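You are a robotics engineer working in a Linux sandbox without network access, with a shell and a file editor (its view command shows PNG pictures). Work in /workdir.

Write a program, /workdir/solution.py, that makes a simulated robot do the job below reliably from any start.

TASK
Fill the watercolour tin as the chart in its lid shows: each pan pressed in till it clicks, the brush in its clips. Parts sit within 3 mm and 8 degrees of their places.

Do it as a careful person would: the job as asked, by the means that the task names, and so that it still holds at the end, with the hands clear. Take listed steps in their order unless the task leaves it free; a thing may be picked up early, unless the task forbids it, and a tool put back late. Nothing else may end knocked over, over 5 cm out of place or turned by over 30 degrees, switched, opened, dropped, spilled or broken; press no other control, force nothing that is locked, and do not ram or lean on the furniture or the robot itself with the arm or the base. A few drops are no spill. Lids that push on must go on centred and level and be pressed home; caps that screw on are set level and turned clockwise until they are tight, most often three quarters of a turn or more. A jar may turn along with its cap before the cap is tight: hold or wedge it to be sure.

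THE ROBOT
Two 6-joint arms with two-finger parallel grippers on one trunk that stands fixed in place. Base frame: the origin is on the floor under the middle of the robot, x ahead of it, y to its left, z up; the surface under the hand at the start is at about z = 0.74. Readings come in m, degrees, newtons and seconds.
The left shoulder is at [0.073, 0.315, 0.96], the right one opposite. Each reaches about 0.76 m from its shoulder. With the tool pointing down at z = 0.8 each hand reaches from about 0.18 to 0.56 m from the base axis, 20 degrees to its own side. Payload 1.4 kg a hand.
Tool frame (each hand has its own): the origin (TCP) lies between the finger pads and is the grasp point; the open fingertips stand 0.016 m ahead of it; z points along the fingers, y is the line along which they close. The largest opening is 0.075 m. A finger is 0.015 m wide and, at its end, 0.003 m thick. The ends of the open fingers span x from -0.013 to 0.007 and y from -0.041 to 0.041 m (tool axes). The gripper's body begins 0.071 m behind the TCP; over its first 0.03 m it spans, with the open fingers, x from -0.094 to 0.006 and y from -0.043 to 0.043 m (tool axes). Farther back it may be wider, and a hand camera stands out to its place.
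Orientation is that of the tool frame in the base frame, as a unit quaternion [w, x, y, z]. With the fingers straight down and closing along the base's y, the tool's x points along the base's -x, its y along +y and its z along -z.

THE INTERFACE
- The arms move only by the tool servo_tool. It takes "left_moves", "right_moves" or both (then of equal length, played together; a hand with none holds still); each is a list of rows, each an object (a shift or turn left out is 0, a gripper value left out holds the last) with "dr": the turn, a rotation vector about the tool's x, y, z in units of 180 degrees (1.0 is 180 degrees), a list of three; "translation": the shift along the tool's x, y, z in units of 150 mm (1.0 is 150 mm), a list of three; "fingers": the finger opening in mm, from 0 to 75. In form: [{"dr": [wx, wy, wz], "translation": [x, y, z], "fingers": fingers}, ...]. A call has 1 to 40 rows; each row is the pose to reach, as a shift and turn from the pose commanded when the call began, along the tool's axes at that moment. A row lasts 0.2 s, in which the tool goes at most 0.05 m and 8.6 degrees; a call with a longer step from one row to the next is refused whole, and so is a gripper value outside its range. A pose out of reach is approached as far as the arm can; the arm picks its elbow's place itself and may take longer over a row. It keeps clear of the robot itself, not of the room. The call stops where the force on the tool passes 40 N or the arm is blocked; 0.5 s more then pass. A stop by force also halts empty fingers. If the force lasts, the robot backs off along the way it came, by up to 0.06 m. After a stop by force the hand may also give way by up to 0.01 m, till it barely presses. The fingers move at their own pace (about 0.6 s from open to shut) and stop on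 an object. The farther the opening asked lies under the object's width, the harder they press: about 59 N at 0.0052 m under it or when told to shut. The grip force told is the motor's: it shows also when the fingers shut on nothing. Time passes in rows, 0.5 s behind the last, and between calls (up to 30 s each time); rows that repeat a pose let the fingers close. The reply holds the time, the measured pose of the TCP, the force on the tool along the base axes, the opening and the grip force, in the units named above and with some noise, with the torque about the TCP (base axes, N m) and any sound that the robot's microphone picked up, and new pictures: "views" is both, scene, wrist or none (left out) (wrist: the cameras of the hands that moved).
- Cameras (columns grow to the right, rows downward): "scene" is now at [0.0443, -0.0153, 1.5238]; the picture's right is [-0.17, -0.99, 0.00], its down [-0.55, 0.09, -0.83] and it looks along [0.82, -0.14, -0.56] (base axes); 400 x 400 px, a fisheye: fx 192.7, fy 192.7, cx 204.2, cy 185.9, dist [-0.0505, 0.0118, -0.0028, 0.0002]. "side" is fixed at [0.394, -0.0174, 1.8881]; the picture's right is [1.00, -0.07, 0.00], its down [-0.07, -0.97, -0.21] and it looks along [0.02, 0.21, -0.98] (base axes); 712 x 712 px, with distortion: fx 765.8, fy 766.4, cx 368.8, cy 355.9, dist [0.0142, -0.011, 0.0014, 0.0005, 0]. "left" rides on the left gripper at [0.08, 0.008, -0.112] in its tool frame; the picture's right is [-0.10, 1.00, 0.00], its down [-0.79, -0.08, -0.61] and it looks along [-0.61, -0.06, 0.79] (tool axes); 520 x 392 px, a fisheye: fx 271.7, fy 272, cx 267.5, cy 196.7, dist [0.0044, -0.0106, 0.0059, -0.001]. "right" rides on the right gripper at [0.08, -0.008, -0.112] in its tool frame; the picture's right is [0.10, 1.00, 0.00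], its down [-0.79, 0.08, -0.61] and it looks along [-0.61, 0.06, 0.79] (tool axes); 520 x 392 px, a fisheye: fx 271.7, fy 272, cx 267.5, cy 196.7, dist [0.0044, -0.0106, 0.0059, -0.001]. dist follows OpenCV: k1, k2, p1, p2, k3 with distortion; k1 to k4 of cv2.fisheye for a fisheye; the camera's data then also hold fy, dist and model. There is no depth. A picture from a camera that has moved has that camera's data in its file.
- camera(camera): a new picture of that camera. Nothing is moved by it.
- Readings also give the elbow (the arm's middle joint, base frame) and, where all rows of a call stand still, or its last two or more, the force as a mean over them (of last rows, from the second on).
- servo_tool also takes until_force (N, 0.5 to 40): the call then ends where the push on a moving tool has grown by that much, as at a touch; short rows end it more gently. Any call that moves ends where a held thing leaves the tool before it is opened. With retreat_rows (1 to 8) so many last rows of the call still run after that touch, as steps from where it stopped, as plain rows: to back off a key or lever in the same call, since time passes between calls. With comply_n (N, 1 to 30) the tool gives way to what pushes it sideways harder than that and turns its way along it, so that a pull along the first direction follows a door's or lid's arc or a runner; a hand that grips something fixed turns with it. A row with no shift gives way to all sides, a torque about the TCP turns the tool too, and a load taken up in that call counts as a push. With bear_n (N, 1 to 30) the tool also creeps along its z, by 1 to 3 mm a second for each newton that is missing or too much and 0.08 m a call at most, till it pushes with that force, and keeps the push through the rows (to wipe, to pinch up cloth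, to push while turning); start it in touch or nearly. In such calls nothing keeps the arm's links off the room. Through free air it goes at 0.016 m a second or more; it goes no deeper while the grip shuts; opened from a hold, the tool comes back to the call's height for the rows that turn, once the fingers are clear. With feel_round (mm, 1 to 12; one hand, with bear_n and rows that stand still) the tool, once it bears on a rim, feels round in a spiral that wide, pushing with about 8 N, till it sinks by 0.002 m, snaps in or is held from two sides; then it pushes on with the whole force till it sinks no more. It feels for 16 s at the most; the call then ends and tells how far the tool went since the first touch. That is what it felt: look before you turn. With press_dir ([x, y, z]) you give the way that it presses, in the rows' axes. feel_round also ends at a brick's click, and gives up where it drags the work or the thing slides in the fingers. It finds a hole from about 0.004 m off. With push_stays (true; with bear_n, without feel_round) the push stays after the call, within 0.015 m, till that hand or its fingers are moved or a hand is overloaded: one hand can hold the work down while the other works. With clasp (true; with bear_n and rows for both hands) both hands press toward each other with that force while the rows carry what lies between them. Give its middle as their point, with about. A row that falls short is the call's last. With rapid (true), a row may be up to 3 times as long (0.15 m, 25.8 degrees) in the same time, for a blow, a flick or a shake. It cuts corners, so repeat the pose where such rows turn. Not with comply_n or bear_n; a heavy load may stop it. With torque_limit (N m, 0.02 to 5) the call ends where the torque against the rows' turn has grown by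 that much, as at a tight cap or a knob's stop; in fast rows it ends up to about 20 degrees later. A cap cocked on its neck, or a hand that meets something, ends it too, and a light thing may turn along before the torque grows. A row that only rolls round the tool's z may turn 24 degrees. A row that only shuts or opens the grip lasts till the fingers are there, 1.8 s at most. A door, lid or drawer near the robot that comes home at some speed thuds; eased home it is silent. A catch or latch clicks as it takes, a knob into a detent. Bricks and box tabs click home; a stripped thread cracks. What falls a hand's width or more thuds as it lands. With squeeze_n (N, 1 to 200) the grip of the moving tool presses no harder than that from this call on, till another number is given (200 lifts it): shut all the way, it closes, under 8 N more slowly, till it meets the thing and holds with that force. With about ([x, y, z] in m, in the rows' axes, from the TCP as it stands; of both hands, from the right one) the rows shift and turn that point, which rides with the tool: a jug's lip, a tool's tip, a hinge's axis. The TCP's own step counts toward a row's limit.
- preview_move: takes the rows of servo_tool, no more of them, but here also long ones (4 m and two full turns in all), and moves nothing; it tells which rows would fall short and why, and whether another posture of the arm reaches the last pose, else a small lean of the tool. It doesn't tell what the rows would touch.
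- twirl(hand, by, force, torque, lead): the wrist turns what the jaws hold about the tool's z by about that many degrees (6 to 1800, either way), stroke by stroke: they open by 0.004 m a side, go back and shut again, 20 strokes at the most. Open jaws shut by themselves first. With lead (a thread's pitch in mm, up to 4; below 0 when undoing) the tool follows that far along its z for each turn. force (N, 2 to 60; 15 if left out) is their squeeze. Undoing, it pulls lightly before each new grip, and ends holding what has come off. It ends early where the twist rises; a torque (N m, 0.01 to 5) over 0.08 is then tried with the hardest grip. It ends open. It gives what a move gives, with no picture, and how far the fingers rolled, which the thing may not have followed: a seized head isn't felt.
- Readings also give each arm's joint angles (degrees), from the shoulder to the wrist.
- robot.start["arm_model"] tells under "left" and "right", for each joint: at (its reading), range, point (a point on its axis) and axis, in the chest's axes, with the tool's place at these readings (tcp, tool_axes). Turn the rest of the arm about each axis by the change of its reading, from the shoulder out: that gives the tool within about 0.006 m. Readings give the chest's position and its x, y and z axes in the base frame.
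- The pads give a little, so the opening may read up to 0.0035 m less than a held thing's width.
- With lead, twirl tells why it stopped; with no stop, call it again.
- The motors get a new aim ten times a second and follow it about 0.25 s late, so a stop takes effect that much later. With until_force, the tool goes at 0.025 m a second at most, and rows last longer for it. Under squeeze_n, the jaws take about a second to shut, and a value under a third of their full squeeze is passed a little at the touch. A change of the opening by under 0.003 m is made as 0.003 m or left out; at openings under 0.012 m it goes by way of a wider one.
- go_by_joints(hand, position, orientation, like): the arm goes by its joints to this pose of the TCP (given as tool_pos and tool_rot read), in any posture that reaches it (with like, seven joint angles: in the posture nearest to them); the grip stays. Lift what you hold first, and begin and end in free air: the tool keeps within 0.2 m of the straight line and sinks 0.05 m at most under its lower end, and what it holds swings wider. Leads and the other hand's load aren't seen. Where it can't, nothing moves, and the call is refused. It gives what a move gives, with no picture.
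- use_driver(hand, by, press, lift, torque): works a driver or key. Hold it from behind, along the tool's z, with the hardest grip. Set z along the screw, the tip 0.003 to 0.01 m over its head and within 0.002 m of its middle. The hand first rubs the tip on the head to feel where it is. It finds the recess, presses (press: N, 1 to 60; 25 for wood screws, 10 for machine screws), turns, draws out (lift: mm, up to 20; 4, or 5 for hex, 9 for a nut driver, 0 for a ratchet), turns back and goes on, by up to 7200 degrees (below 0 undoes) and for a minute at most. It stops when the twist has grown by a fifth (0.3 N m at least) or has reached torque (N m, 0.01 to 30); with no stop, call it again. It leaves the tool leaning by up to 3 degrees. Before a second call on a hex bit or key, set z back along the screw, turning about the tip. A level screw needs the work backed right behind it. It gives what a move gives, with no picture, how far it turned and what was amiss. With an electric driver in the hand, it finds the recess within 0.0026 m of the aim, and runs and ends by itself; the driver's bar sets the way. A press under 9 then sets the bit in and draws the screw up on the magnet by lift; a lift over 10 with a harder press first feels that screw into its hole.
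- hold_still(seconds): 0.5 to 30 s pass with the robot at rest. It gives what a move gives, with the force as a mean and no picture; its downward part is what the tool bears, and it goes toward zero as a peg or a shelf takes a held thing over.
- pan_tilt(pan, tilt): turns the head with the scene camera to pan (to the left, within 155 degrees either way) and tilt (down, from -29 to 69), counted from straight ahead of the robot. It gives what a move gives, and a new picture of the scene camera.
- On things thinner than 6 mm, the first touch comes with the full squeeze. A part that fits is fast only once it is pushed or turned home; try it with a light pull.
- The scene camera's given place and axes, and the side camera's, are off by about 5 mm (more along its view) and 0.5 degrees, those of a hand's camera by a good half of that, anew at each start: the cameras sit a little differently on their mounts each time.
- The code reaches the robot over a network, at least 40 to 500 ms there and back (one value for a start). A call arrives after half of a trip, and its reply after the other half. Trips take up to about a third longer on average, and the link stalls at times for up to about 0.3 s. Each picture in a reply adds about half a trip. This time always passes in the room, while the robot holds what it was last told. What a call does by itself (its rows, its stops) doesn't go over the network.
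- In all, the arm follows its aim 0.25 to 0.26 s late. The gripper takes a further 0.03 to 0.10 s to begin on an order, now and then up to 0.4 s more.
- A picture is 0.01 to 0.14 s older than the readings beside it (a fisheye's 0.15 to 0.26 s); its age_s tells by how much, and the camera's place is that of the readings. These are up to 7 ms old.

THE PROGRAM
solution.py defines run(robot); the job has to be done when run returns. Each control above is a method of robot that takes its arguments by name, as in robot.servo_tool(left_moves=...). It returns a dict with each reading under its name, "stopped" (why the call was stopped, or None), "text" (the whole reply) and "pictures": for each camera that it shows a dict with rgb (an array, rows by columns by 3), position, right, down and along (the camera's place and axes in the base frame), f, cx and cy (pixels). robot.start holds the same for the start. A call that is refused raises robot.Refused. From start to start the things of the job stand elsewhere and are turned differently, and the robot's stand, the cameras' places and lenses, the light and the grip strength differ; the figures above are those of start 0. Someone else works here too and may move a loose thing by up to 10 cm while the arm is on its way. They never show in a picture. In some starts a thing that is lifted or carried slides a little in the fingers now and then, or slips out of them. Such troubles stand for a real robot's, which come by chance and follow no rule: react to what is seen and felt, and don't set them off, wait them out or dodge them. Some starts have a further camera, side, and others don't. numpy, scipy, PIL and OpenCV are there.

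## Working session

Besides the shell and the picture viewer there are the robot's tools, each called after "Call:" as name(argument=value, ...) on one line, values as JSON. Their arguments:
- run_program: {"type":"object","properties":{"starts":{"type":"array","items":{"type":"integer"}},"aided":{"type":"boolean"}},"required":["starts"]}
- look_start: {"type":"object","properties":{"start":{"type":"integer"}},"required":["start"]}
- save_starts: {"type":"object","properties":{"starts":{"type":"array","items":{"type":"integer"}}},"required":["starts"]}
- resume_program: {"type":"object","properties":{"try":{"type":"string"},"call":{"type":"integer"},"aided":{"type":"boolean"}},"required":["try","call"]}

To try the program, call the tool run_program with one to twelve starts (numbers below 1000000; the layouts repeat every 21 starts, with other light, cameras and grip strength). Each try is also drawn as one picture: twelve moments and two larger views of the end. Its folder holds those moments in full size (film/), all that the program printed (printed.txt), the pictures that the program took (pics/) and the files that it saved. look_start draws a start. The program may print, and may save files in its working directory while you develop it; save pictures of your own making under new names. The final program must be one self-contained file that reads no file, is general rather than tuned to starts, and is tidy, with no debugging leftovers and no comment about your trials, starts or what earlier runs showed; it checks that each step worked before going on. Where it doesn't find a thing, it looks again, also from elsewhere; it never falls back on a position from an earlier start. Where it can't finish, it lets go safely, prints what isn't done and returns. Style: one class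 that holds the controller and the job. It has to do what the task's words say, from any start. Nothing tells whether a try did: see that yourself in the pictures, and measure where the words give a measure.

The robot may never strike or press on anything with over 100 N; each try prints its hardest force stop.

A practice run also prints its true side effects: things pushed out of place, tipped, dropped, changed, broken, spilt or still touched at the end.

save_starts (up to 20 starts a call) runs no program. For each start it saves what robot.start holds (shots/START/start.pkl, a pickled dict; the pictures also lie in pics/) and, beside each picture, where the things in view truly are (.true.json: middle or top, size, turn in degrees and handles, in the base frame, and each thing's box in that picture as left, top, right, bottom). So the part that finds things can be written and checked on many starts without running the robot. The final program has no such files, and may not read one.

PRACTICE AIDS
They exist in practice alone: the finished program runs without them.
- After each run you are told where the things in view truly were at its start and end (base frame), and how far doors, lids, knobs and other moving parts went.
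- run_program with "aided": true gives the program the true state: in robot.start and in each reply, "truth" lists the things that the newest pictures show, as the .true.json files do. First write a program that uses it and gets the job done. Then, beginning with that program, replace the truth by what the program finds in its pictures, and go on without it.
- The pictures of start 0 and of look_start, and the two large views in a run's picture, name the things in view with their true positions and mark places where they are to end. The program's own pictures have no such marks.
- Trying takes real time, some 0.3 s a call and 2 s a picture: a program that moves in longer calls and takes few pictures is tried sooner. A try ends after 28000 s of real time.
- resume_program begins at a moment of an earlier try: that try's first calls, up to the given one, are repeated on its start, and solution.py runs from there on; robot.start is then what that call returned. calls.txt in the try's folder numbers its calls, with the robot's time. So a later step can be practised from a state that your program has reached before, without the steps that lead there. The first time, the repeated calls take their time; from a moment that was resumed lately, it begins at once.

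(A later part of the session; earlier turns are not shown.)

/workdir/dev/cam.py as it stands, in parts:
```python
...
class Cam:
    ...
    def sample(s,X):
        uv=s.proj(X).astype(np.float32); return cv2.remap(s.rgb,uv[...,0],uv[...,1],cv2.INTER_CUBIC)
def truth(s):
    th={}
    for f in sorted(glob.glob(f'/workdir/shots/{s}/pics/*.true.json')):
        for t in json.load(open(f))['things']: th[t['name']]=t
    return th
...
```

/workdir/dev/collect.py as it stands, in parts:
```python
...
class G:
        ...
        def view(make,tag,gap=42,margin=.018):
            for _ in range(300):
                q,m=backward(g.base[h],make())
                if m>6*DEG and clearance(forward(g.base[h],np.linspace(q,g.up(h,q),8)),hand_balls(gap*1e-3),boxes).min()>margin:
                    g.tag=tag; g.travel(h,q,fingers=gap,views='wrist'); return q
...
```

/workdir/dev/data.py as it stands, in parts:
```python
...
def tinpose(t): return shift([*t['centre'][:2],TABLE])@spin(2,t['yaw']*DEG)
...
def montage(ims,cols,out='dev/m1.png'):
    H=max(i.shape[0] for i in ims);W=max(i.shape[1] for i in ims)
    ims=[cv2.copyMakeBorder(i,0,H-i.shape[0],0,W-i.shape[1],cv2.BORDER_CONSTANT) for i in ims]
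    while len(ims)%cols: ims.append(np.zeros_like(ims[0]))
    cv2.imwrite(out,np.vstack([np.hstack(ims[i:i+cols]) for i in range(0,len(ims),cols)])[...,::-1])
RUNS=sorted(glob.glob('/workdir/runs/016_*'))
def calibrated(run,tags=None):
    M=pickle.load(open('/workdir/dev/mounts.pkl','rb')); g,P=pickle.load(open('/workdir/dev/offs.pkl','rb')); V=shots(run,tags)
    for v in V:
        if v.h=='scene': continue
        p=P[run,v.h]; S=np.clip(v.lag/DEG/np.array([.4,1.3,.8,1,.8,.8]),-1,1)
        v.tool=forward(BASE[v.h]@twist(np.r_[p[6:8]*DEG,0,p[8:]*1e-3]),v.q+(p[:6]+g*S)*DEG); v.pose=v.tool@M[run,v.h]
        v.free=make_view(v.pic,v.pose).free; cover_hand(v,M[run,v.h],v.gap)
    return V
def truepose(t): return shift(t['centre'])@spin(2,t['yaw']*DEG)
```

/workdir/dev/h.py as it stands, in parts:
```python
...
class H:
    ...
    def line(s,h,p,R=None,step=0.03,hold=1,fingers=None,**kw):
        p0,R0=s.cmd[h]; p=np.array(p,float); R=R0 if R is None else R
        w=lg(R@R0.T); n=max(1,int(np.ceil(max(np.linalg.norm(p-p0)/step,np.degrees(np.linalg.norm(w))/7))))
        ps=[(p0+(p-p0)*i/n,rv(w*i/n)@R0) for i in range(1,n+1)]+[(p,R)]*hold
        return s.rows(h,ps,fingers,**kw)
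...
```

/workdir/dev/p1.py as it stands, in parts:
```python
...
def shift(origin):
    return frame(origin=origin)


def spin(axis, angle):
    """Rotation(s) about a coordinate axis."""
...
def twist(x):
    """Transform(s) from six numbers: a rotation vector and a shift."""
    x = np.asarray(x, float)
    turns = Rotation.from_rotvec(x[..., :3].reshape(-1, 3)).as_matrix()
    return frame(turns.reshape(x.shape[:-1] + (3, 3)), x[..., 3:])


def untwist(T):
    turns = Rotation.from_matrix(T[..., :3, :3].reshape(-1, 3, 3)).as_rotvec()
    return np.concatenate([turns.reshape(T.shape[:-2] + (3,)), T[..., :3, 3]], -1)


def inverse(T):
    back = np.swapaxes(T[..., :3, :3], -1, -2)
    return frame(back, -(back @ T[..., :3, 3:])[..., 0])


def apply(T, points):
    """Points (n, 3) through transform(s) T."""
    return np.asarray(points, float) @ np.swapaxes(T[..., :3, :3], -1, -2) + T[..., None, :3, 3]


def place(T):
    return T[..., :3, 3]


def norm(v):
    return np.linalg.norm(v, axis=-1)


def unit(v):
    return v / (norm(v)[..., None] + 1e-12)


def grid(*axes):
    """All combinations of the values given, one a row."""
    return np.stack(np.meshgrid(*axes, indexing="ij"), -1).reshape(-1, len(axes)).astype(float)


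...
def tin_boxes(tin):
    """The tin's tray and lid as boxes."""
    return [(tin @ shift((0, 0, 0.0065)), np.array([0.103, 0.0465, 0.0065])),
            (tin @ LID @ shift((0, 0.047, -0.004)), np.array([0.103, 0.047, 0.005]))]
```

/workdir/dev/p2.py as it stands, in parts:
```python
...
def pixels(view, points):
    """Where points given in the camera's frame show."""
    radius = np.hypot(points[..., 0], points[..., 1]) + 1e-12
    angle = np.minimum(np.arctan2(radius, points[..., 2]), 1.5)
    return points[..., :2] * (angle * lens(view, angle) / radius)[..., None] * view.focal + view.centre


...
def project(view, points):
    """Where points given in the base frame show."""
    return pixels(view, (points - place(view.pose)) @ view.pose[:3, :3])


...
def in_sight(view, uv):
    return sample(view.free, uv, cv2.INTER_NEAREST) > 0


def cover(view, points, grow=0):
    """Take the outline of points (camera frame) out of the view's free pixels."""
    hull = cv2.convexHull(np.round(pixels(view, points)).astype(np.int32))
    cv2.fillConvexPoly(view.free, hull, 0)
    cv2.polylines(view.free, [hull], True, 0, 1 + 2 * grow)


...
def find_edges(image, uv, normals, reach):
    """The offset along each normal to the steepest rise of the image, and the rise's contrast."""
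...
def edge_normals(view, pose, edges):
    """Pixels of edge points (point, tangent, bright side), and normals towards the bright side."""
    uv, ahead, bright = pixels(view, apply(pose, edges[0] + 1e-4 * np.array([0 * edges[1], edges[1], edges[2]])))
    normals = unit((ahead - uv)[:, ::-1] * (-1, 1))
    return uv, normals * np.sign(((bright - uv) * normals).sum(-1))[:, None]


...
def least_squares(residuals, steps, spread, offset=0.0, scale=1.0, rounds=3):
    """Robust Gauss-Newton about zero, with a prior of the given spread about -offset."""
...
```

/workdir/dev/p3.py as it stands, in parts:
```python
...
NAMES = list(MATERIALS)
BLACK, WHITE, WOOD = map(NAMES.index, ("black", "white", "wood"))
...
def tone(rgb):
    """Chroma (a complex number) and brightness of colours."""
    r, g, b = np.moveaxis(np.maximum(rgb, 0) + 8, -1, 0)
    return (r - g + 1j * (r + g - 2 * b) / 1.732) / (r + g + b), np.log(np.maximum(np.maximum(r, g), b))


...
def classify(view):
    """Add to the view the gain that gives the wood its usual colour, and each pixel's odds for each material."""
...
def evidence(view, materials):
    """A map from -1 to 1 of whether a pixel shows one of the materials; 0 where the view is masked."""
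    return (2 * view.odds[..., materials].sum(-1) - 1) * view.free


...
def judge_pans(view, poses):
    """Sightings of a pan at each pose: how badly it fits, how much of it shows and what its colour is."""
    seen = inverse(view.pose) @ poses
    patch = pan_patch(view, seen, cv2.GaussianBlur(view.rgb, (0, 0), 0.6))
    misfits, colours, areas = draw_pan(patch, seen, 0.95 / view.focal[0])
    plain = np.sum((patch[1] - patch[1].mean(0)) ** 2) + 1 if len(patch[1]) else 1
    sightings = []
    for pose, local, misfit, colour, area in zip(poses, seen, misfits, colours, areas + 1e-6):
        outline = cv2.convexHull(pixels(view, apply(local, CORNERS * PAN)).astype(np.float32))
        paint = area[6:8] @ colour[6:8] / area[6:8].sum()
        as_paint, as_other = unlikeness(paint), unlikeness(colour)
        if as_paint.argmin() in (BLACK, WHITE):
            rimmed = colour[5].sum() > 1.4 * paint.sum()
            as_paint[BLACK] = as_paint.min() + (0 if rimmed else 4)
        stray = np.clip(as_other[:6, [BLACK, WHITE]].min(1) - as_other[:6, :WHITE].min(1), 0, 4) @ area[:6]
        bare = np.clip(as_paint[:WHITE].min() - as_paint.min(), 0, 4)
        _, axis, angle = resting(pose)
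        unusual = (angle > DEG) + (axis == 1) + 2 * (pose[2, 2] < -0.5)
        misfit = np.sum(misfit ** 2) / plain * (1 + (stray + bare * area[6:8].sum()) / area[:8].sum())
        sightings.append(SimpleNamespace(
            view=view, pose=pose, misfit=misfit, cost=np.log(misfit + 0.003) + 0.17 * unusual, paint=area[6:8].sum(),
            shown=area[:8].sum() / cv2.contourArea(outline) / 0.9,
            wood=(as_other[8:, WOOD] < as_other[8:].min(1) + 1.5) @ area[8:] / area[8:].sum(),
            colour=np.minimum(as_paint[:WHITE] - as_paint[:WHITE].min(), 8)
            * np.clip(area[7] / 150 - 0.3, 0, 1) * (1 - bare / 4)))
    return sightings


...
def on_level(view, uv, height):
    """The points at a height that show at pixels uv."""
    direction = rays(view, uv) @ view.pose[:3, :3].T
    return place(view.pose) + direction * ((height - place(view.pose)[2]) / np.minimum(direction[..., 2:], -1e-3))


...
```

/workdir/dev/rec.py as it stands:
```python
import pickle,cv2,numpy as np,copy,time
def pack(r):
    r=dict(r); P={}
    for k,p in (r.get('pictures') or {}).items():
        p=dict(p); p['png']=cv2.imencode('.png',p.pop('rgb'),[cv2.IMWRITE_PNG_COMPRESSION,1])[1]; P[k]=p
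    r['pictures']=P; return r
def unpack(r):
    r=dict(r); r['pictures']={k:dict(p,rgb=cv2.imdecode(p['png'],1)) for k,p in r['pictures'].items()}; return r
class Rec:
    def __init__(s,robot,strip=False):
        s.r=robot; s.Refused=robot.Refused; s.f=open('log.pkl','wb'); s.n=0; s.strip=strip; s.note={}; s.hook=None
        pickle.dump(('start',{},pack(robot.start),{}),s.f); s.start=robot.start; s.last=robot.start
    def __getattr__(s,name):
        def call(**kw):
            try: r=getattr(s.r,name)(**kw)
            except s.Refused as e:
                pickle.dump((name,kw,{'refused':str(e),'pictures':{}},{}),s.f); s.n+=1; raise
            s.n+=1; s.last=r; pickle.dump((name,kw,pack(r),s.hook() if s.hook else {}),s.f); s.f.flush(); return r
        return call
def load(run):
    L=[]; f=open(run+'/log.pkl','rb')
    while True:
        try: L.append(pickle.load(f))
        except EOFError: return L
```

```bash
cd /workdir; cat > dev/v3.py <<'EOF'
from data import *
from p3 import *
import cam
ims=[]
for run in RUNS:
    best=[]
    for v in calibrated(run,('close','survey','tin')):
        if v.h!='right' or 'travel brush' not in v.T: continue
        B=truepose(v.T['travel brush']); P=apply(B,grid(np.linspace(-.07,.07,15),[0],[0]))
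        if in_sight(v,project(v,P)).all(): best.append((norm(place(v.pose)-place(B))-.1*abs(((place(v.pose)-place(B))@B[:3,2])/norm(place(v.pose)-place(B))),v.i,v,B))
    for _,_,v,B in sorted(best,key=lambda b:b[0])[:1]:
        e=(place(v.pose)-place(B))@B[:3,:3]; B=B@spin(0,np.arctan2(-e[1],e[2]))
        x,y=np.meshgrid(np.arange(-.075,.075,.0001),np.arange(-.01,.01,.0001))
        im=sample(v.rgb,project(v,apply(B,np.stack([x,y,0*x],-1).reshape(-1,3))).reshape(x.shape+(2,)),cv2.INTER_CUBIC).copy()
        for k in range(-70,71,10): cv2.line(im,(750+10*k,0),(750+10*k,14 if k else 30),(0,255,255))
        ims.append(im); print(run[-2:],v.i,e,v.T['travel brush'])
montage(ims,1)
for n in range(21):
    T=cam.truth(n); print(n,{k[:5]:t['tilt'] for k,t in T.items() if t.get('tilt',0)>2 and 'lid' not in k},T['travel brush']['centre'] if 'travel brush' in T else None)
EOF
python3 dev/v3.py
```

```text
27 45 [ 0.05 -0.05  0.14] {'name': 'travel brush', 'centre': [0.426, -0.12, 0.762], 'size': [0.132, 0.009, 0.009], 'yaw': -90.0, 'tilt': 2, 'foot_top_z': [0.757, 0.767]}
28 46 [-0.09 -0.    0.16] {'name': 'travel brush', 'centre': [0.476, -0.17, 0.762], 'size': [0.132, 0.009, 0.009], 'yaw': -90.0, 'tilt': 2, 'foot_top_z': [0.757, 0.767]}
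30 47 [ 0.02 -0.01  0.16] {'name': 'travel brush', 'centre': [0.426, -0.27, 0.762], 'size': [0.132, 0.009, 0.009], 'yaw': -90.0, 'tilt': 2, 'foot_top_z': [0.757, 0.767]}
34 44 [ 0.06 -0.06  0.15] {'name': 'travel brush', 'centre': [0.426, -0.22, 0.762], 'size': [0.132, 0.009, 0.009], 'yaw': -90.0, 'tilt': 2, 'foot_top_z': [0.757, 0.767]}
36 49 [-0.1  -0.01  0.15] {'name': 'travel brush', 'centre': [0.426, -0.115, 0.762], 'size': [0.132, 0.009, 0.009], 'yaw': -87.0, 'tilt': 2, 'foot_top_z': [0.757, 0.767]}
37 47 [0.13 0.01 0.11] {'name': 'travel brush', 'centre': [0.426, -0.12, 0.762], 'size': [0.132, 0.009, 0.009], 'yaw': -90.0, 'tilt': 2, 'foot_top_z': [0.757, 0.767]}
0 {'cobal': 19} [0.476, -0.12, 0.762]
1 {'crims': 18, 'lampb': 20} [0.476, -0.27, 0.762]
2 {'crims': 19, 'mauve': 30, 'cobal': 24} [0.426, -0.17, 0.762]
3 {'virid': 20, 'umber': 29, 'lampb': 23} [0.426, -0.12, 0.762]
4 {'mauve': 24, 'cobal': 34} [0.426, -0.22, 0.762]
5 {'cadmi': 46, 'crims': 90, 'mauve': 90, 'virid': 31, 'lampb': 19} [0.426, -0.17, 0.762]
6 {'cadmi': 19, 'crims': 31} [0.426, -0.12, 0.762]
7 {'mauve': 19} [0.476, -0.17, 0.762]
8 {} [0.426, -0.28, 0.762]
9 {'cobal': 27} [0.426, -0.27, 0.762]
10 {'virid': 47} [0.376, -0.32, 0.762]
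11 {'gambo': 21, 'cadmi': 23, 'virid': 34, 'umber': 30} [0.426, -0.17, 0.762]
12 {'lampb': 38} [0.378, -0.288, 0.762]
13 {'gambo': 90, 'virid': 90, 'umber': 90, 'lampb': 18} [0.426, -0.22, 0.762]
14 {} [0.376, -0.32, 0.762]
15 {'cadmi': 90} [0.426, -0.115, 0.762]
16 {'cadmi': 31, 'crims': 90, 'mauve': 31, 'umber': 27} [0.426, -0.12, 0.762]
17 {'cobal': 32} [0.426, -0.22, 0.762]
18 {'virid': 38, 'umber': 24} [0.476, -0.22, 0.762]
19 {'cadmi': 21, 'cobal': 24} [0.476, -0.22, 0.762]
20 {'gambo': 29, 'cadmi': 46} [0.477, -0.269, 0.762]
```

View /workdir/dev/m1.png

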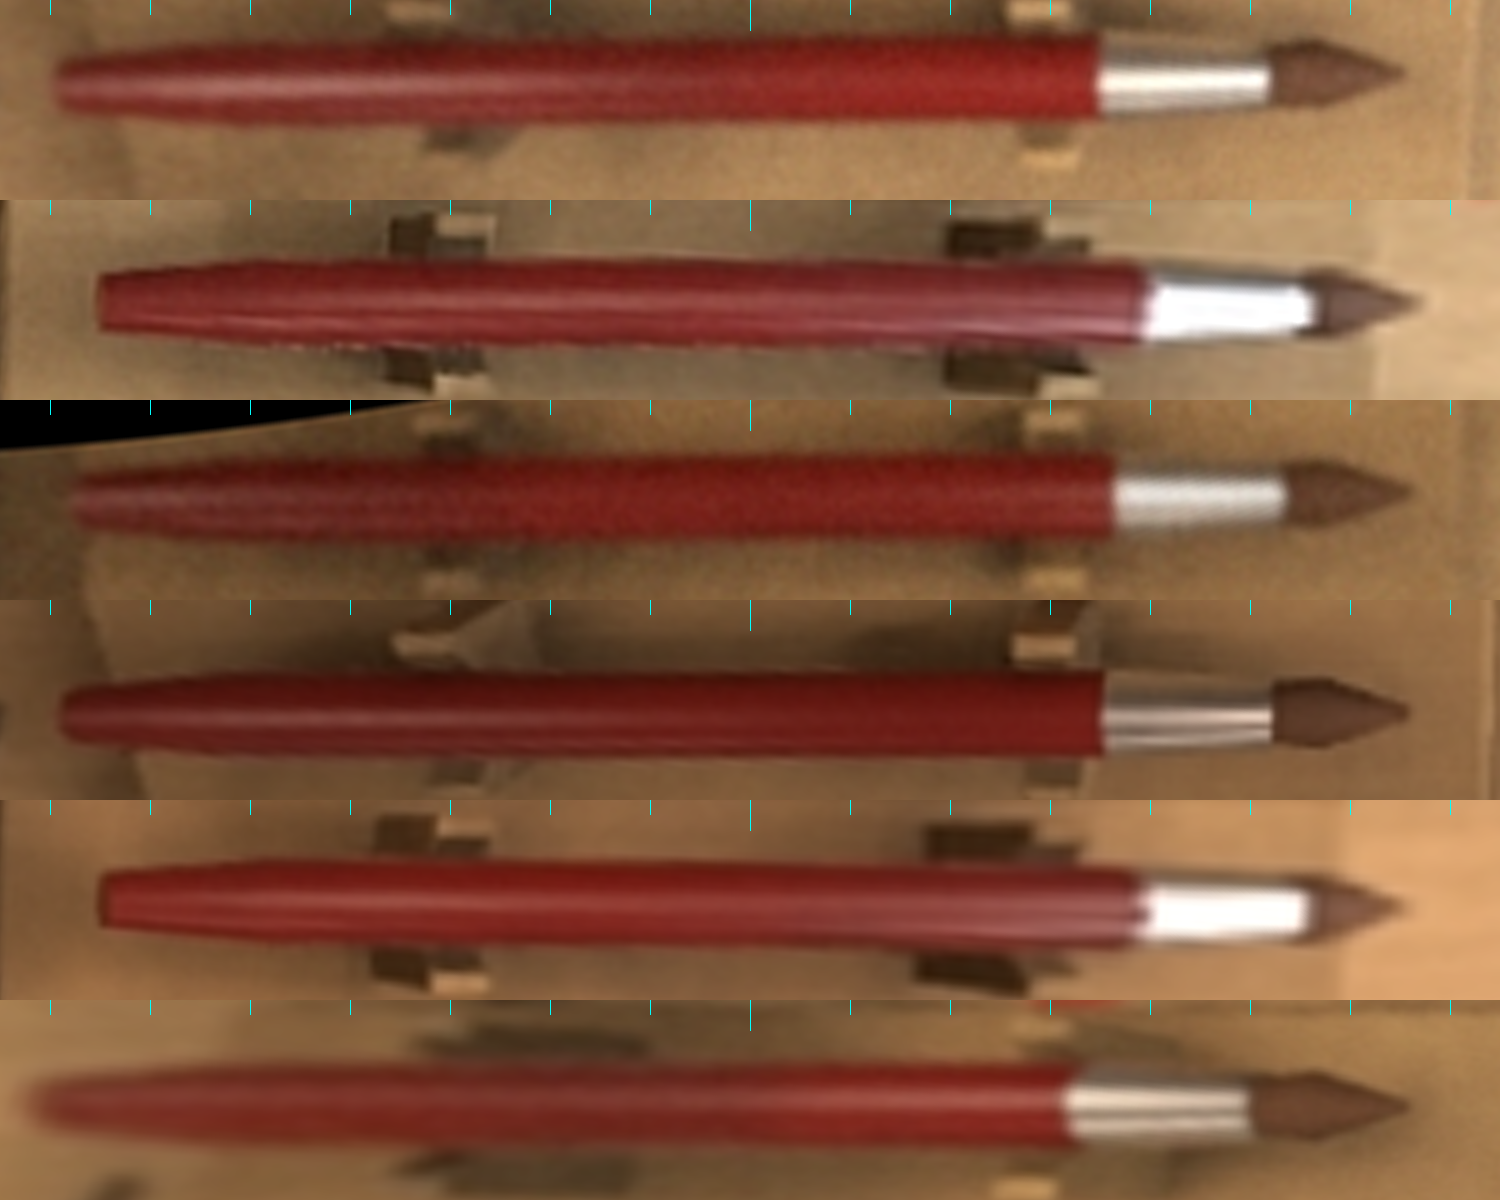

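```bash
cd /workdir; python3 - <<'EOF'
s=open('dev/p3.py').read()
s=s.replace("""            rimmed = colour[5].sum() > 1.4 * paint.sum()
""","""            rimmed = colour[5].sum() > 1.4 * paint.sum() and (pose[2, 2] > 0.5 or paint.max() < 55)
""")
s+='''

# ---------------------------------------------------------------- the brush

BRUSH = np.array([0.066, 0.0045, 0.0045])
FERRULE = 0.037


def track_brush(view, guess, spread):
    """Fit the red handle's outline. Gives the pose (x to the tip), and the numbers of side points and ends that fit."""
    image = cv2.GaussianBlur(tone(view.rgb * view.gain)[0].real.clip(0, 0.4), (0, 0), 0.7)
    start = pose = inverse(view.pose) @ guess
    along = np.linspace(-0.062, FERRULE - 0.003, 25)
    radius = np.interp(along, (-0.066, -0.05), (0.0028, 0.0043))
    for reach in (8, 5, 3, 2, 1.5):
        eye = place(inverse(pose))
        near = unit(eye * (0, 1, 1))
        side, x = np.cross((1, 0, 0), near), np.eye(3)[0]
        edges = [(a * x + s * r * side, x, -s * side) for a, r in zip(along, radius) for s in (-1, 1)]
        for s in (-0.001, 0, 0.001):
            edges += [(-0.066 * x + np.sign(eye[0] + 0.066) * 0.0027 * near + s * side, side, x),
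                      (FERRULE * x + 0.004 * near + s * side, side, -x)]
        edges = np.array(edges).transpose(1, 0, 2)
        uv, normals = edge_normals(view, pose, edges)
        offset, contrast = find_edges(image, uv, normals, reach)
        clear = in_sight(view, uv + 2 * normals) & in_sight(view, uv - 2 * normals) & (contrast > 0.12)

        def residuals(step):
            moved = pixels(view, apply(pose @ twist(step), edges[0])) - uv
            return ((moved * normals).sum(-1) - offset) * clear

        step, _ = least_squares(residuals, [1e-4] * 3 + [1e-5] * 3, spread, untwist(inverse(start) @ pose), reach / 2)
        good = clear & (np.abs(residuals(step)) < 1.2)
        pose = pose @ twist(step)
    return SimpleNamespace(pose=view.pose @ pose, sides=good[:50].sum(), ends=int(good[50::2].any()) + int(good[51::2].any()))


def find_brush(view, wanted):
    """The brush, if the view shows all its handle at a place for which wanted(points) holds."""
    red = evidence(view, [NAMES.index("red")])
    rows, columns = np.nonzero(red[::3, ::3] > 0)
    seeds = on_level(view, 3 * np.stack([columns, rows], 1), TABLE + 0.015)
    seeds = seeds[wanted(seeds) & (norm(seeds - place(view.pose)) < 0.36)]
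    if not len(seeds):
        return None
    poses = (shift(seeds)[:, None] @ spin(2, np.arange(0, 360, 4) * DEG)).reshape(-1, 4, 4)
    seen = (inverse(view.pose) @ poses).astype(np.float32)
    parts = ((grid(np.linspace(-0.06, 0.032, 12), (-0.002, 0.002), [0]), red),
             (grid(np.linspace(-0.055, 0.03, 5), (-0.009, 0.009), [0]), -red),
             (grid((-0.074, 0.043), [0, 0], [0]), -red), (grid((0.043, 0.049), [0], [0]), evidence(view, [WHITE])))
    scores = sum(sample(image, pixels(view, apply(seen, points))).sum(1) for points, image in parts)
    fit = track_brush(view, poses[scores.argmax()], (1e-5, 1e-5, 0.1, 0.01, 0.01, 0.01))
    return fit if scores.max() > 22 and fit.sides > 32 and fit.ends == 2 else None
'''
open('dev/p3.py','w').write(s)
EOF
cat > dev/t6.py <<'EOF'
from data import *
from p3 import *
import time
for run in RUNS:
    s=''
    for v in calibrated(run,('close','survey','tin')):
        classify(v); tin=tinpose(v.T['watercolour tin'])
        for pose,half in tin_boxes(tin): cover(v,apply(inverse(v.pose)@pose,grid(np.linspace(-1,1,7),(-1,0,1),(-1,1))*(half+.002)),2)
        B=truepose(v.T['travel brush']); vis=in_sight(v,project(v,apply(B,grid(np.linspace(-.07,.045,15),[0],[0])))).mean()*(norm(place(B)-place(v.pose))<.33)
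        f=find_brush(v,lambda p:p[:,0]<.645)
        if f: d=untwist(inverse(B)@f.pose); s+='\n  %s %d vis %.1f sides %d yaw %.1f %s'%(v.h[0],v.i,vis,f.sides,d[2]/DEG,np.round(d[3:]*1e3,1))
        elif vis>.95: s+='\n  MISS %d'%v.i
    print(run[-2:],s)
EOF
time python3 dev/t6.py | paste - -
```

```text
27 	  l 17 vis 0.9 sides 49 yaw -0.5 [-0.7  0.1 -1.3]
  l 19 vis 1.0 sides 49 yaw -0.5 [ 2.1 -0.5 -3.1]	  r 41 vis 0.9 sides 49 yaw -0.8 [ 0.8 -2.6 -6.9]
  r 42 vis 1.0 sides 49 yaw -0.4 [ 2.3 -0.5 -5.6]	  r 44 vis 1.0 sides 50 yaw -0.4 [-4.3 -3.1 -3.3]
  r 45 vis 1.0 sides 50 yaw -0.6 [-2.4 -1.3 -2.2]	  r 47 vis 1.0 sides 50 yaw -0.2 [-3.5 -4.7 -3. ]
  MISS 48	  r 49 vis 1.0 sides 50 yaw -0.4 [-4.1 -2.7 -3.9]
  r 53 vis 1.0 sides 47 yaw -1.1 [ 3.1  6.1 -6.7]	28 
  MISS 16	  MISS 18
  r 39 vis 1.0 sides 45 yaw 0.2 [ 2.9  0.6 -3.8]	  r 41 vis 1.0 sides 49 yaw 0.0 [ 1.5  3.2 -1.9]
  r 42 vis 1.0 sides 50 yaw 0.1 [-1.1  0.  -1.9]	  r 44 vis 1.0 sides 50 yaw 0.3 [-0.6  0.4 -0.9]
  r 45 vis 1.0 sides 50 yaw -0.0 [-0.7  0.8 -2.6]	  r 46 vis 1.0 sides 50 yaw 0.3 [ 1.7  0.5 -3.5]
  r 51 vis 1.0 sides 50 yaw 0.1 [ 3.8  5.5 -3.5]	30 
  r 42 vis 0.8 sides 34 yaw 179.0 [-28.3   1.   -2.9]	  r 43 vis 1.0 sides 50 yaw -0.7 [ 0.8 -2.6 -6.4]
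  r 44 vis 1.0 sides 50 yaw -0.4 [-1.5  3.2 -7.8]	  r 47 vis 1.0 sides 50 yaw -0.5 [-1.2 -0.  -2.6]
  r 49 vis 1.0 sides 45 yaw -0.1 [ 2.5 -0.1 -3.4]	  r 54 vis 1.0 sides 50 yaw -0.1 [-2.7 -5.  -4.2]
34 	  l 18 vis 1.0 sides 50 yaw -0.3 [ 1.6  3.1 -4.1]
  l 21 vis 0.0 sides 48 yaw -0.0 [ 5.7  6.7 -7.5]	  r 41 vis 0.9 sides 50 yaw -0.6 [-0.4 -0.5 -4.9]
  r 44 vis 1.0 sides 50 yaw -0.1 [-1.7  1.9 -0.8]	  r 47 vis 1.0 sides 50 yaw 0.1 [-2.4 -1.5 -1.4]
  r 48 vis 1.0 sides 50 yaw -0.2 [-3.4 -0.  -3.4]	  MISS 49
  r 54 vis 1.0 sides 49 yaw -0.3 [ 1.5  1.  -5.3]	36 
  r 43 vis 1.0 sides 50 yaw 0.3 [ 2.7  4.4 -5.4]	  r 44 vis 1.0 sides 50 yaw 0.4 [ 0.8  2.5 -5. ]
  r 46 vis 1.0 sides 50 yaw 0.3 [-2.6  2.5 -4.2]	  r 48 vis 1.0 sides 50 yaw 0.4 [-3.   0.6 -5.8]
  r 49 vis 1.0 sides 49 yaw 0.6 [ 2.7  0.8 -4.9]	  r 50 vis 1.0 sides 49 yaw 0.4 [ 2.   4.9 -4.1]
  MISS 51	  r 52 vis 1.0 sides 49 yaw 0.1 [ 2.9  3.  -4.5]
  r 53 vis 1.0 sides 41 yaw -0.3 [ 8.2  7.3 -6.5]	  MISS 54
37 	  r 41 vis 1.0 sides 50 yaw -0.0 [-1.   4.  -4.1]
  r 42 vis 1.0 sides 48 yaw -0.3 [ 2.5  5.6 -5. ]	  MISS 43
  r 44 vis 0.9 sides 49 yaw -0.2 [ 2.3 -4.7 -3.2]	  r 45 vis 1.0 sides 48 yaw 0.1 [ 2.4 -2.2 -3.9]
  MISS 46	  MISS 47
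real	0m17.601s
user	0m16.014s
sys	0m1.970s
```

```bash
cd /workdir/dev; ls -la; cat p1.py
```

```text
total 126460
drwxr-xr-x 3 agent agent     4096 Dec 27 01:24 .
drwxr-xr-x 7 agent agent     4096 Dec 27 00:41 ..
drwxr-xr-x 2 agent agent     4096 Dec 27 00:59 __pycache__
-rw-r--r-- 1 agent agent      522 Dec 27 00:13 an1.py
-rw-r--r-- 1 agent agent  9006501 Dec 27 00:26 an2.pkl
-rw-r--r-- 1 agent agent     1086 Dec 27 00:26 an2.py
-rw-r--r-- 1 agent agent      379 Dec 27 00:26 an3.py
-rw-r--r-- 1 agent agent      776 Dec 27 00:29 an4.py
-rw-r--r-- 1 agent agent     1340 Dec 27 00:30 an5.py
-rw-r--r-- 1 agent agent      459 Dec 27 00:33 an6.py
-rw-r--r-- 1 agent agent      333 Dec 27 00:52 an7.py
-rw-r--r-- 1 agent agent   105945 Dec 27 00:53 an8.pkl
-rw-r--r-- 1 agent agent     1645 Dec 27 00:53 an8.py
-rw-r--r-- 1 agent agent      766 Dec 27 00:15 ba1.py
-rw-r--r-- 1 agent agent 19599722 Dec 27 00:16 ba2.pkl
-rw-r--r-- 1 agent agent     1912 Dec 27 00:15 ba2.py
-rw-r--r-- 1 agent agent 19655387 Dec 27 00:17 ba3.pkl
-rw-r--r-- 1 agent agent     2628 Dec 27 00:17 ba3.py
-rw-r--r-- 1 agent agent 19654259 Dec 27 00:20 ba4.pkl
-rw-r--r-- 1 agent agent     2740 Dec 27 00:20 ba4.py
-rw-r--r-- 1 agent agent     3320 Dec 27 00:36 c2.py
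-rw-r--r-- 1 agent agent     1523 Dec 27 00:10 cam.py
-rw-r--r-- 1 agent agent      558 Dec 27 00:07 chk.py
-rw-r--r-- 1 agent agent    68609 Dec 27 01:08 col1.pkl
-rw-r--r-- 1 agent agent     1376 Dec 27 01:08 col1.py
-rw-r--r-- 1 agent agent     1067 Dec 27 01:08 col2.py
-rw-r--r-- 1 agent agent     4517 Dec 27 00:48 collect.py
-rw-r--r-- 1 agent agent     2598 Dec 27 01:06 data.py
-rw-r--r-- 1 agent agent     8031 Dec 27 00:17 ef.py
-rw-r--r-- 1 agent agent      870 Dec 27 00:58 exp1.py
-rw-r--r-- 1 agent agent     1236 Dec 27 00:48 fake.py
-rw-r--r-- 1 agent agent     2167 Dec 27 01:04 fb1.py
-rw-r--r-- 1 agent agent     1004 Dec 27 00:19 fing.py
-rw-r--r-- 1 agent agent     4489 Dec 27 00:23 h.py
-rw-r--r-- 1 agent agent     1857 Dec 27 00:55 he1.py
-rw-r--r-- 1 agent agent     2714 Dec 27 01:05 he2.py
-rw-r--r-- 1 agent agent     1384 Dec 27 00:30 k2.py
-rw-r--r-- 1 agent agent     1888 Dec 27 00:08 kin.py
-rw-r--r-- 1 agent agent   212416 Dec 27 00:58 lag1.pkl
-rw-r--r-- 1 agent agent      827 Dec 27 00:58 lag1.py
-rw-r--r-- 1 agent agent      357 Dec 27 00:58 lag2.py
-rw-r--r-- 1 agent agent     1033 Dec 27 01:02 lag3.py
-rw-r--r-- 1 agent agent 13203810 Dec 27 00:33 log009.pkl
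-rw-r--r-- 1 agent agent  3180570 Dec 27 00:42 log014.pkl
-rw-r--r-- 1 agent agent  1105878 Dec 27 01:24 m1.png
-rw-r--r-- 1 agent agent  2494284 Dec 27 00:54 m2.png
-rw-r--r-- 1 agent agent      943 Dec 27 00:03 mont.py
-rw-r--r-- 1 agent agent      816 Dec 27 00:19 mount.py
-rw-r--r-- 1 agent agent     2281 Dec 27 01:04 mounts.pkl
-rw-r--r-- 1 agent agent     1912 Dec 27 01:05 offs.pkl
-rw-r--r-- 1 agent agent     1044 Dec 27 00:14 ov.py
-rw-r--r-- 1 agent agent      727 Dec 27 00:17 ov2.py
-rw-r--r-- 1 agent agent     5743 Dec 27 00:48 p1.py
-rw-r--r-- 1 agent agent    11001 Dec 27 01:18 p2.py
-rw-r--r-- 1 agent agent    18900 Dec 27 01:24 p3.py
-rw-r--r-- 1 agent agent    46967 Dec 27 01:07 pb2.pkl
-rw-r--r-- 1 agent agent     3229 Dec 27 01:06 pb2.py
-rw-r--r-- 1 agent agent     2209 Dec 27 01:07 pb3.py
-rw-r--r-- 1 agent agent     2402 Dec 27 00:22 pba.py
-rw-r--r-- 1 agent agent     1961 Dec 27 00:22 pf.py
-rw-r--r-- 1 agent agent     1141 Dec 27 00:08 reach.py
-rw-r--r-- 1 agent agent     1152 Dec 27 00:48 rec.py
-rw-r--r-- 1 agent agent     1613 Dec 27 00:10 rect.py
-rw-r--r-- 1 agent agent      695 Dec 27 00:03 summ.py
-rw-r--r-- 1 agent agent   272265 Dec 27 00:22 t.png
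-rw-r--r-- 1 agent agent      342 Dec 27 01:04 t1.py
-rw-r--r-- 1 agent agent      522 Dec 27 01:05 t2.py
-rw-r--r-- 1 agent agent      638 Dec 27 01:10 t3.py
-rw-r--r-- 1 agent agent     2068 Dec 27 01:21 t4.py
-rw-r--r-- 1 agent agent 20055163 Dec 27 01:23 t4_012.pkl
-rw-r--r-- 1 agent agent 20515641 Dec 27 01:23 t4_345.pkl
-rw-r--r-- 1 agent agent     1487 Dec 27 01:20 t5.py
-rw-r--r-- 1 agent agent      734 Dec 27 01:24 t6.py
-rw-r--r-- 1 agent agent      791 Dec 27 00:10 tile.py
-rw-r--r-- 1 agent agent      316 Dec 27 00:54 v1.py
-rw-r--r-- 1 agent agent      623 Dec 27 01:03 v2.py
-rw-r--r-- 1 agent agent     1170 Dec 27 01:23 v3.py
from types import SimpleNamespace

import cv2
import numpy as np
from scipy.ndimage import label
from scipy.spatial.transform import Rotation
from scipy.special import ndtr

DEG = np.pi / 180
UP = np.array([0.0, 0.0, 1.0])
TABLE = 0.74
SAFE_HEIGHT = 0.872


# ---------------------------------------------------------------- geometry

def frame(rotation=np.eye(3), origin=(0, 0, 0)):
    """Homogeneous transform(s) from rotation(s) and origin(s)."""
    rotation, origin = np.asarray(rotation, float), np.asarray(origin, float)
    T = np.zeros(np.broadcast_shapes(rotation.shape[:-2], origin.shape[:-1]) + (4, 4))
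    T[..., :3, :3], T[..., :3, 3], T[..., 3, 3] = rotation, origin, 1
    return T


def shift(origin):
    return frame(origin=origin)


def spin(axis, angle):
    """Rotation(s) about a coordinate axis."""
    angle = np.asarray(angle, float)
    T = np.tile(np.eye(4), angle.shape + (1, 1))
    i, j = (axis + 1) % 3, (axis + 2) % 3
    T[..., i, i] = T[..., j, j] = np.cos(angle)
    T[..., j, i], T[..., i, j] = np.sin(angle), -np.sin(angle)
    return T


def twist(x):
    """Transform(s) from six numbers: a rotation vector and a shift."""
    x = np.asarray(x, float)
    turns = Rotation.from_rotvec(x[..., :3].reshape(-1, 3)).as_matrix()
    return frame(turns.reshape(x.shape[:-1] + (3, 3)), x[..., 3:])


def untwist(T):
    turns = Rotation.from_matrix(T[..., :3, :3].reshape(-1, 3, 3)).as_rotvec()
    return np.concatenate([turns.reshape(T.shape[:-2] + (3,)), T[..., :3, 3]], -1)


def inverse(T):
    back = np.swapaxes(T[..., :3, :3], -1, -2)
    return frame(back, -(back @ T[..., :3, 3:])[..., 0])


def apply(T, points):
    """Points (n, 3) through transform(s) T."""
    return np.asarray(points, float) @ np.swapaxes(T[..., :3, :3], -1, -2) + T[..., None, :3, 3]


def place(T):
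    return T[..., :3, 3]


def norm(v):
    return np.linalg.norm(v, axis=-1)


def unit(v):
    return v / (norm(v)[..., None] + 1e-12)


def grid(*axes):
    """All combinations of the values given, one a row."""
    return np.stack(np.meshgrid(*axes, indexing="ij"), -1).reshape(-1, len(axes)).astype(float)


# ---------------------------------------------------------------- the arms

DOWN = frame(np.diag([-1, 1, -1]))
SHOULDER = {"left": (0.06, 0.3, 0), "right": (0.06, -0.3, 0)}
JOINT_SIGN = {"left": np.array([-1, 1, 1, 1, 1, 1]), "right": np.array([1, 1, 1, 1, -1, -1])}
JOINT_ZERO = np.array([0, 0, 90, 90, 90, 0])
JOINT_LOW = np.array([-100, -88, -64, -178, -88, -118]) * DEG
JOINT_HIGH = np.array([100, 118, 85, -2, 88, 118]) * DEG
STIFFNESS = np.array([80, 80, 80, 10, 10, 10])
HIP, UPPER_ARM, FOREARM, WRIST_DROP = 0.02, 0.264, (0.245, 0, 0.06), 0.074
WRIST_TO_TOOL = (0.044, 0, 0.1664)


def forward(base, q):
    """Tool pose(s) for joint angles q."""
    T = base @ spin(2, q[..., 0]) @ shift((HIP, 0, 0)) @ spin(1, q[..., 1]) @ shift((0, 0, UPPER_ARM))
    T = T @ spin(1, q[..., 2]) @ shift(FOREARM) @ spin(1, q[..., 3]) @ shift((0, 0, -WRIST_DROP))
    return T @ spin(0, q[..., 4]) @ spin(2, q[..., 5]) @ DOWN @ shift(WRIST_TO_TOOL)


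def backward(base, T):
    """Joint angles for tool pose(s) T, and how far they stay from the limits."""
    wrist = inverse(base) @ T @ shift(np.negative(WRIST_TO_TOOL)) @ DOWN
    x, y, z = np.moveaxis(place(wrist), -1, 0)
    swing = np.arctan2(y, x)
    M = spin(2, -swing) @ wrist
    lean = np.arctan2(M[..., 0, 2], M[..., 2, 2])
    out, z = np.hypot(x, y) - HIP + WRIST_DROP * np.sin(lean), z + WRIST_DROP * np.cos(lean)
    fore = np.hypot(FOREARM[0], FOREARM[2])
    bend = np.arccos(np.clip((out ** 2 + z ** 2 - UPPER_ARM ** 2 - fore ** 2) / (2 * UPPER_ARM * fore), -1, 1))
    lift = np.arctan2(out, z) - np.arctan2(fore * np.sin(bend), UPPER_ARM + fore * np.cos(bend))
    elbow = bend - np.arctan2(FOREARM[0], FOREARM[2])
    q = np.stack([swing, lift, elbow, lean - lift - elbow, -np.arcsin(np.clip(M[..., 1, 2], -1, 1)),
                  np.arctan2(M[..., 1, 0], M[..., 1, 1])], -1)
    return q, np.minimum(q - JOINT_LOW, JOINT_HIGH - q).min(-1)


def jacobian(base, q):
    """How the tool point moves with each joint."""
    points = place(forward(base, q + np.vstack([np.zeros(6), 1e-5 * np.eye(6)])))
    return (points[1:] - points[0]).T / 1e-5


def hand_balls(gap):
    """The hand as balls in the tool frame: centres and radii."""
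    balls = []
    for z in (0.016, 0.011, 0.004, -0.005, -0.016, -0.03, -0.045, -0.06):
        thick = np.interp(-z, (-0.016, 0.01, 0.05), (0.0025, 0.0065, 0.02))
        back = z - 0.02
        for x in np.linspace(back + thick / 2, 0.0065 - thick / 2, 3 if z > 0.01 else 5):
            balls += [(x, side * (gap + thick) / 2, z - thick / 2, thick / 2 + 0.0004) for side in (-1, 1)]
    balls += [(x, y, -0.088, 0.019) for x in (-0.078, -0.055, -0.032, -0.009) for y in (-0.03, 0, 0.03)]
    balls += [(-0.044, 0, -0.125, 0.052), (-0.044, 0, -0.19, 0.06), (0.02, 0, -0.125, 0.012),
              (0.05, 0, -0.125, 0.012), (0.087, 0, -0.121, 0.024)]
    return np.array(balls)


def clearance(poses, balls, boxes):
    """The least distance from balls carried at each pose to any of the boxes (pose, half size)."""
    centres = apply(poses, balls[:, :3])
    least = np.full(centres.shape[:-1], np.inf)
    for pose, half in boxes:
        d = np.abs((centres - place(pose)) @ pose[:3, :3]) - half
        least = np.minimum(least, norm(np.maximum(d, 0)) + np.minimum(d.max(-1), 0))
    return (least - balls[:, 3]).min(-1)


LID = shift((0, 0.046, 0.013)) @ spin(0, 68 * DEG)


def tin_boxes(tin):
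    """The tin's tray and lid as boxes."""
    return [(tin @ shift((0, 0, 0.0065)), np.array([0.103, 0.0465, 0.0065])),
            (tin @ LID @ shift((0, 0.047, -0.004)), np.array([0.103, 0.047, 0.005]))]
```

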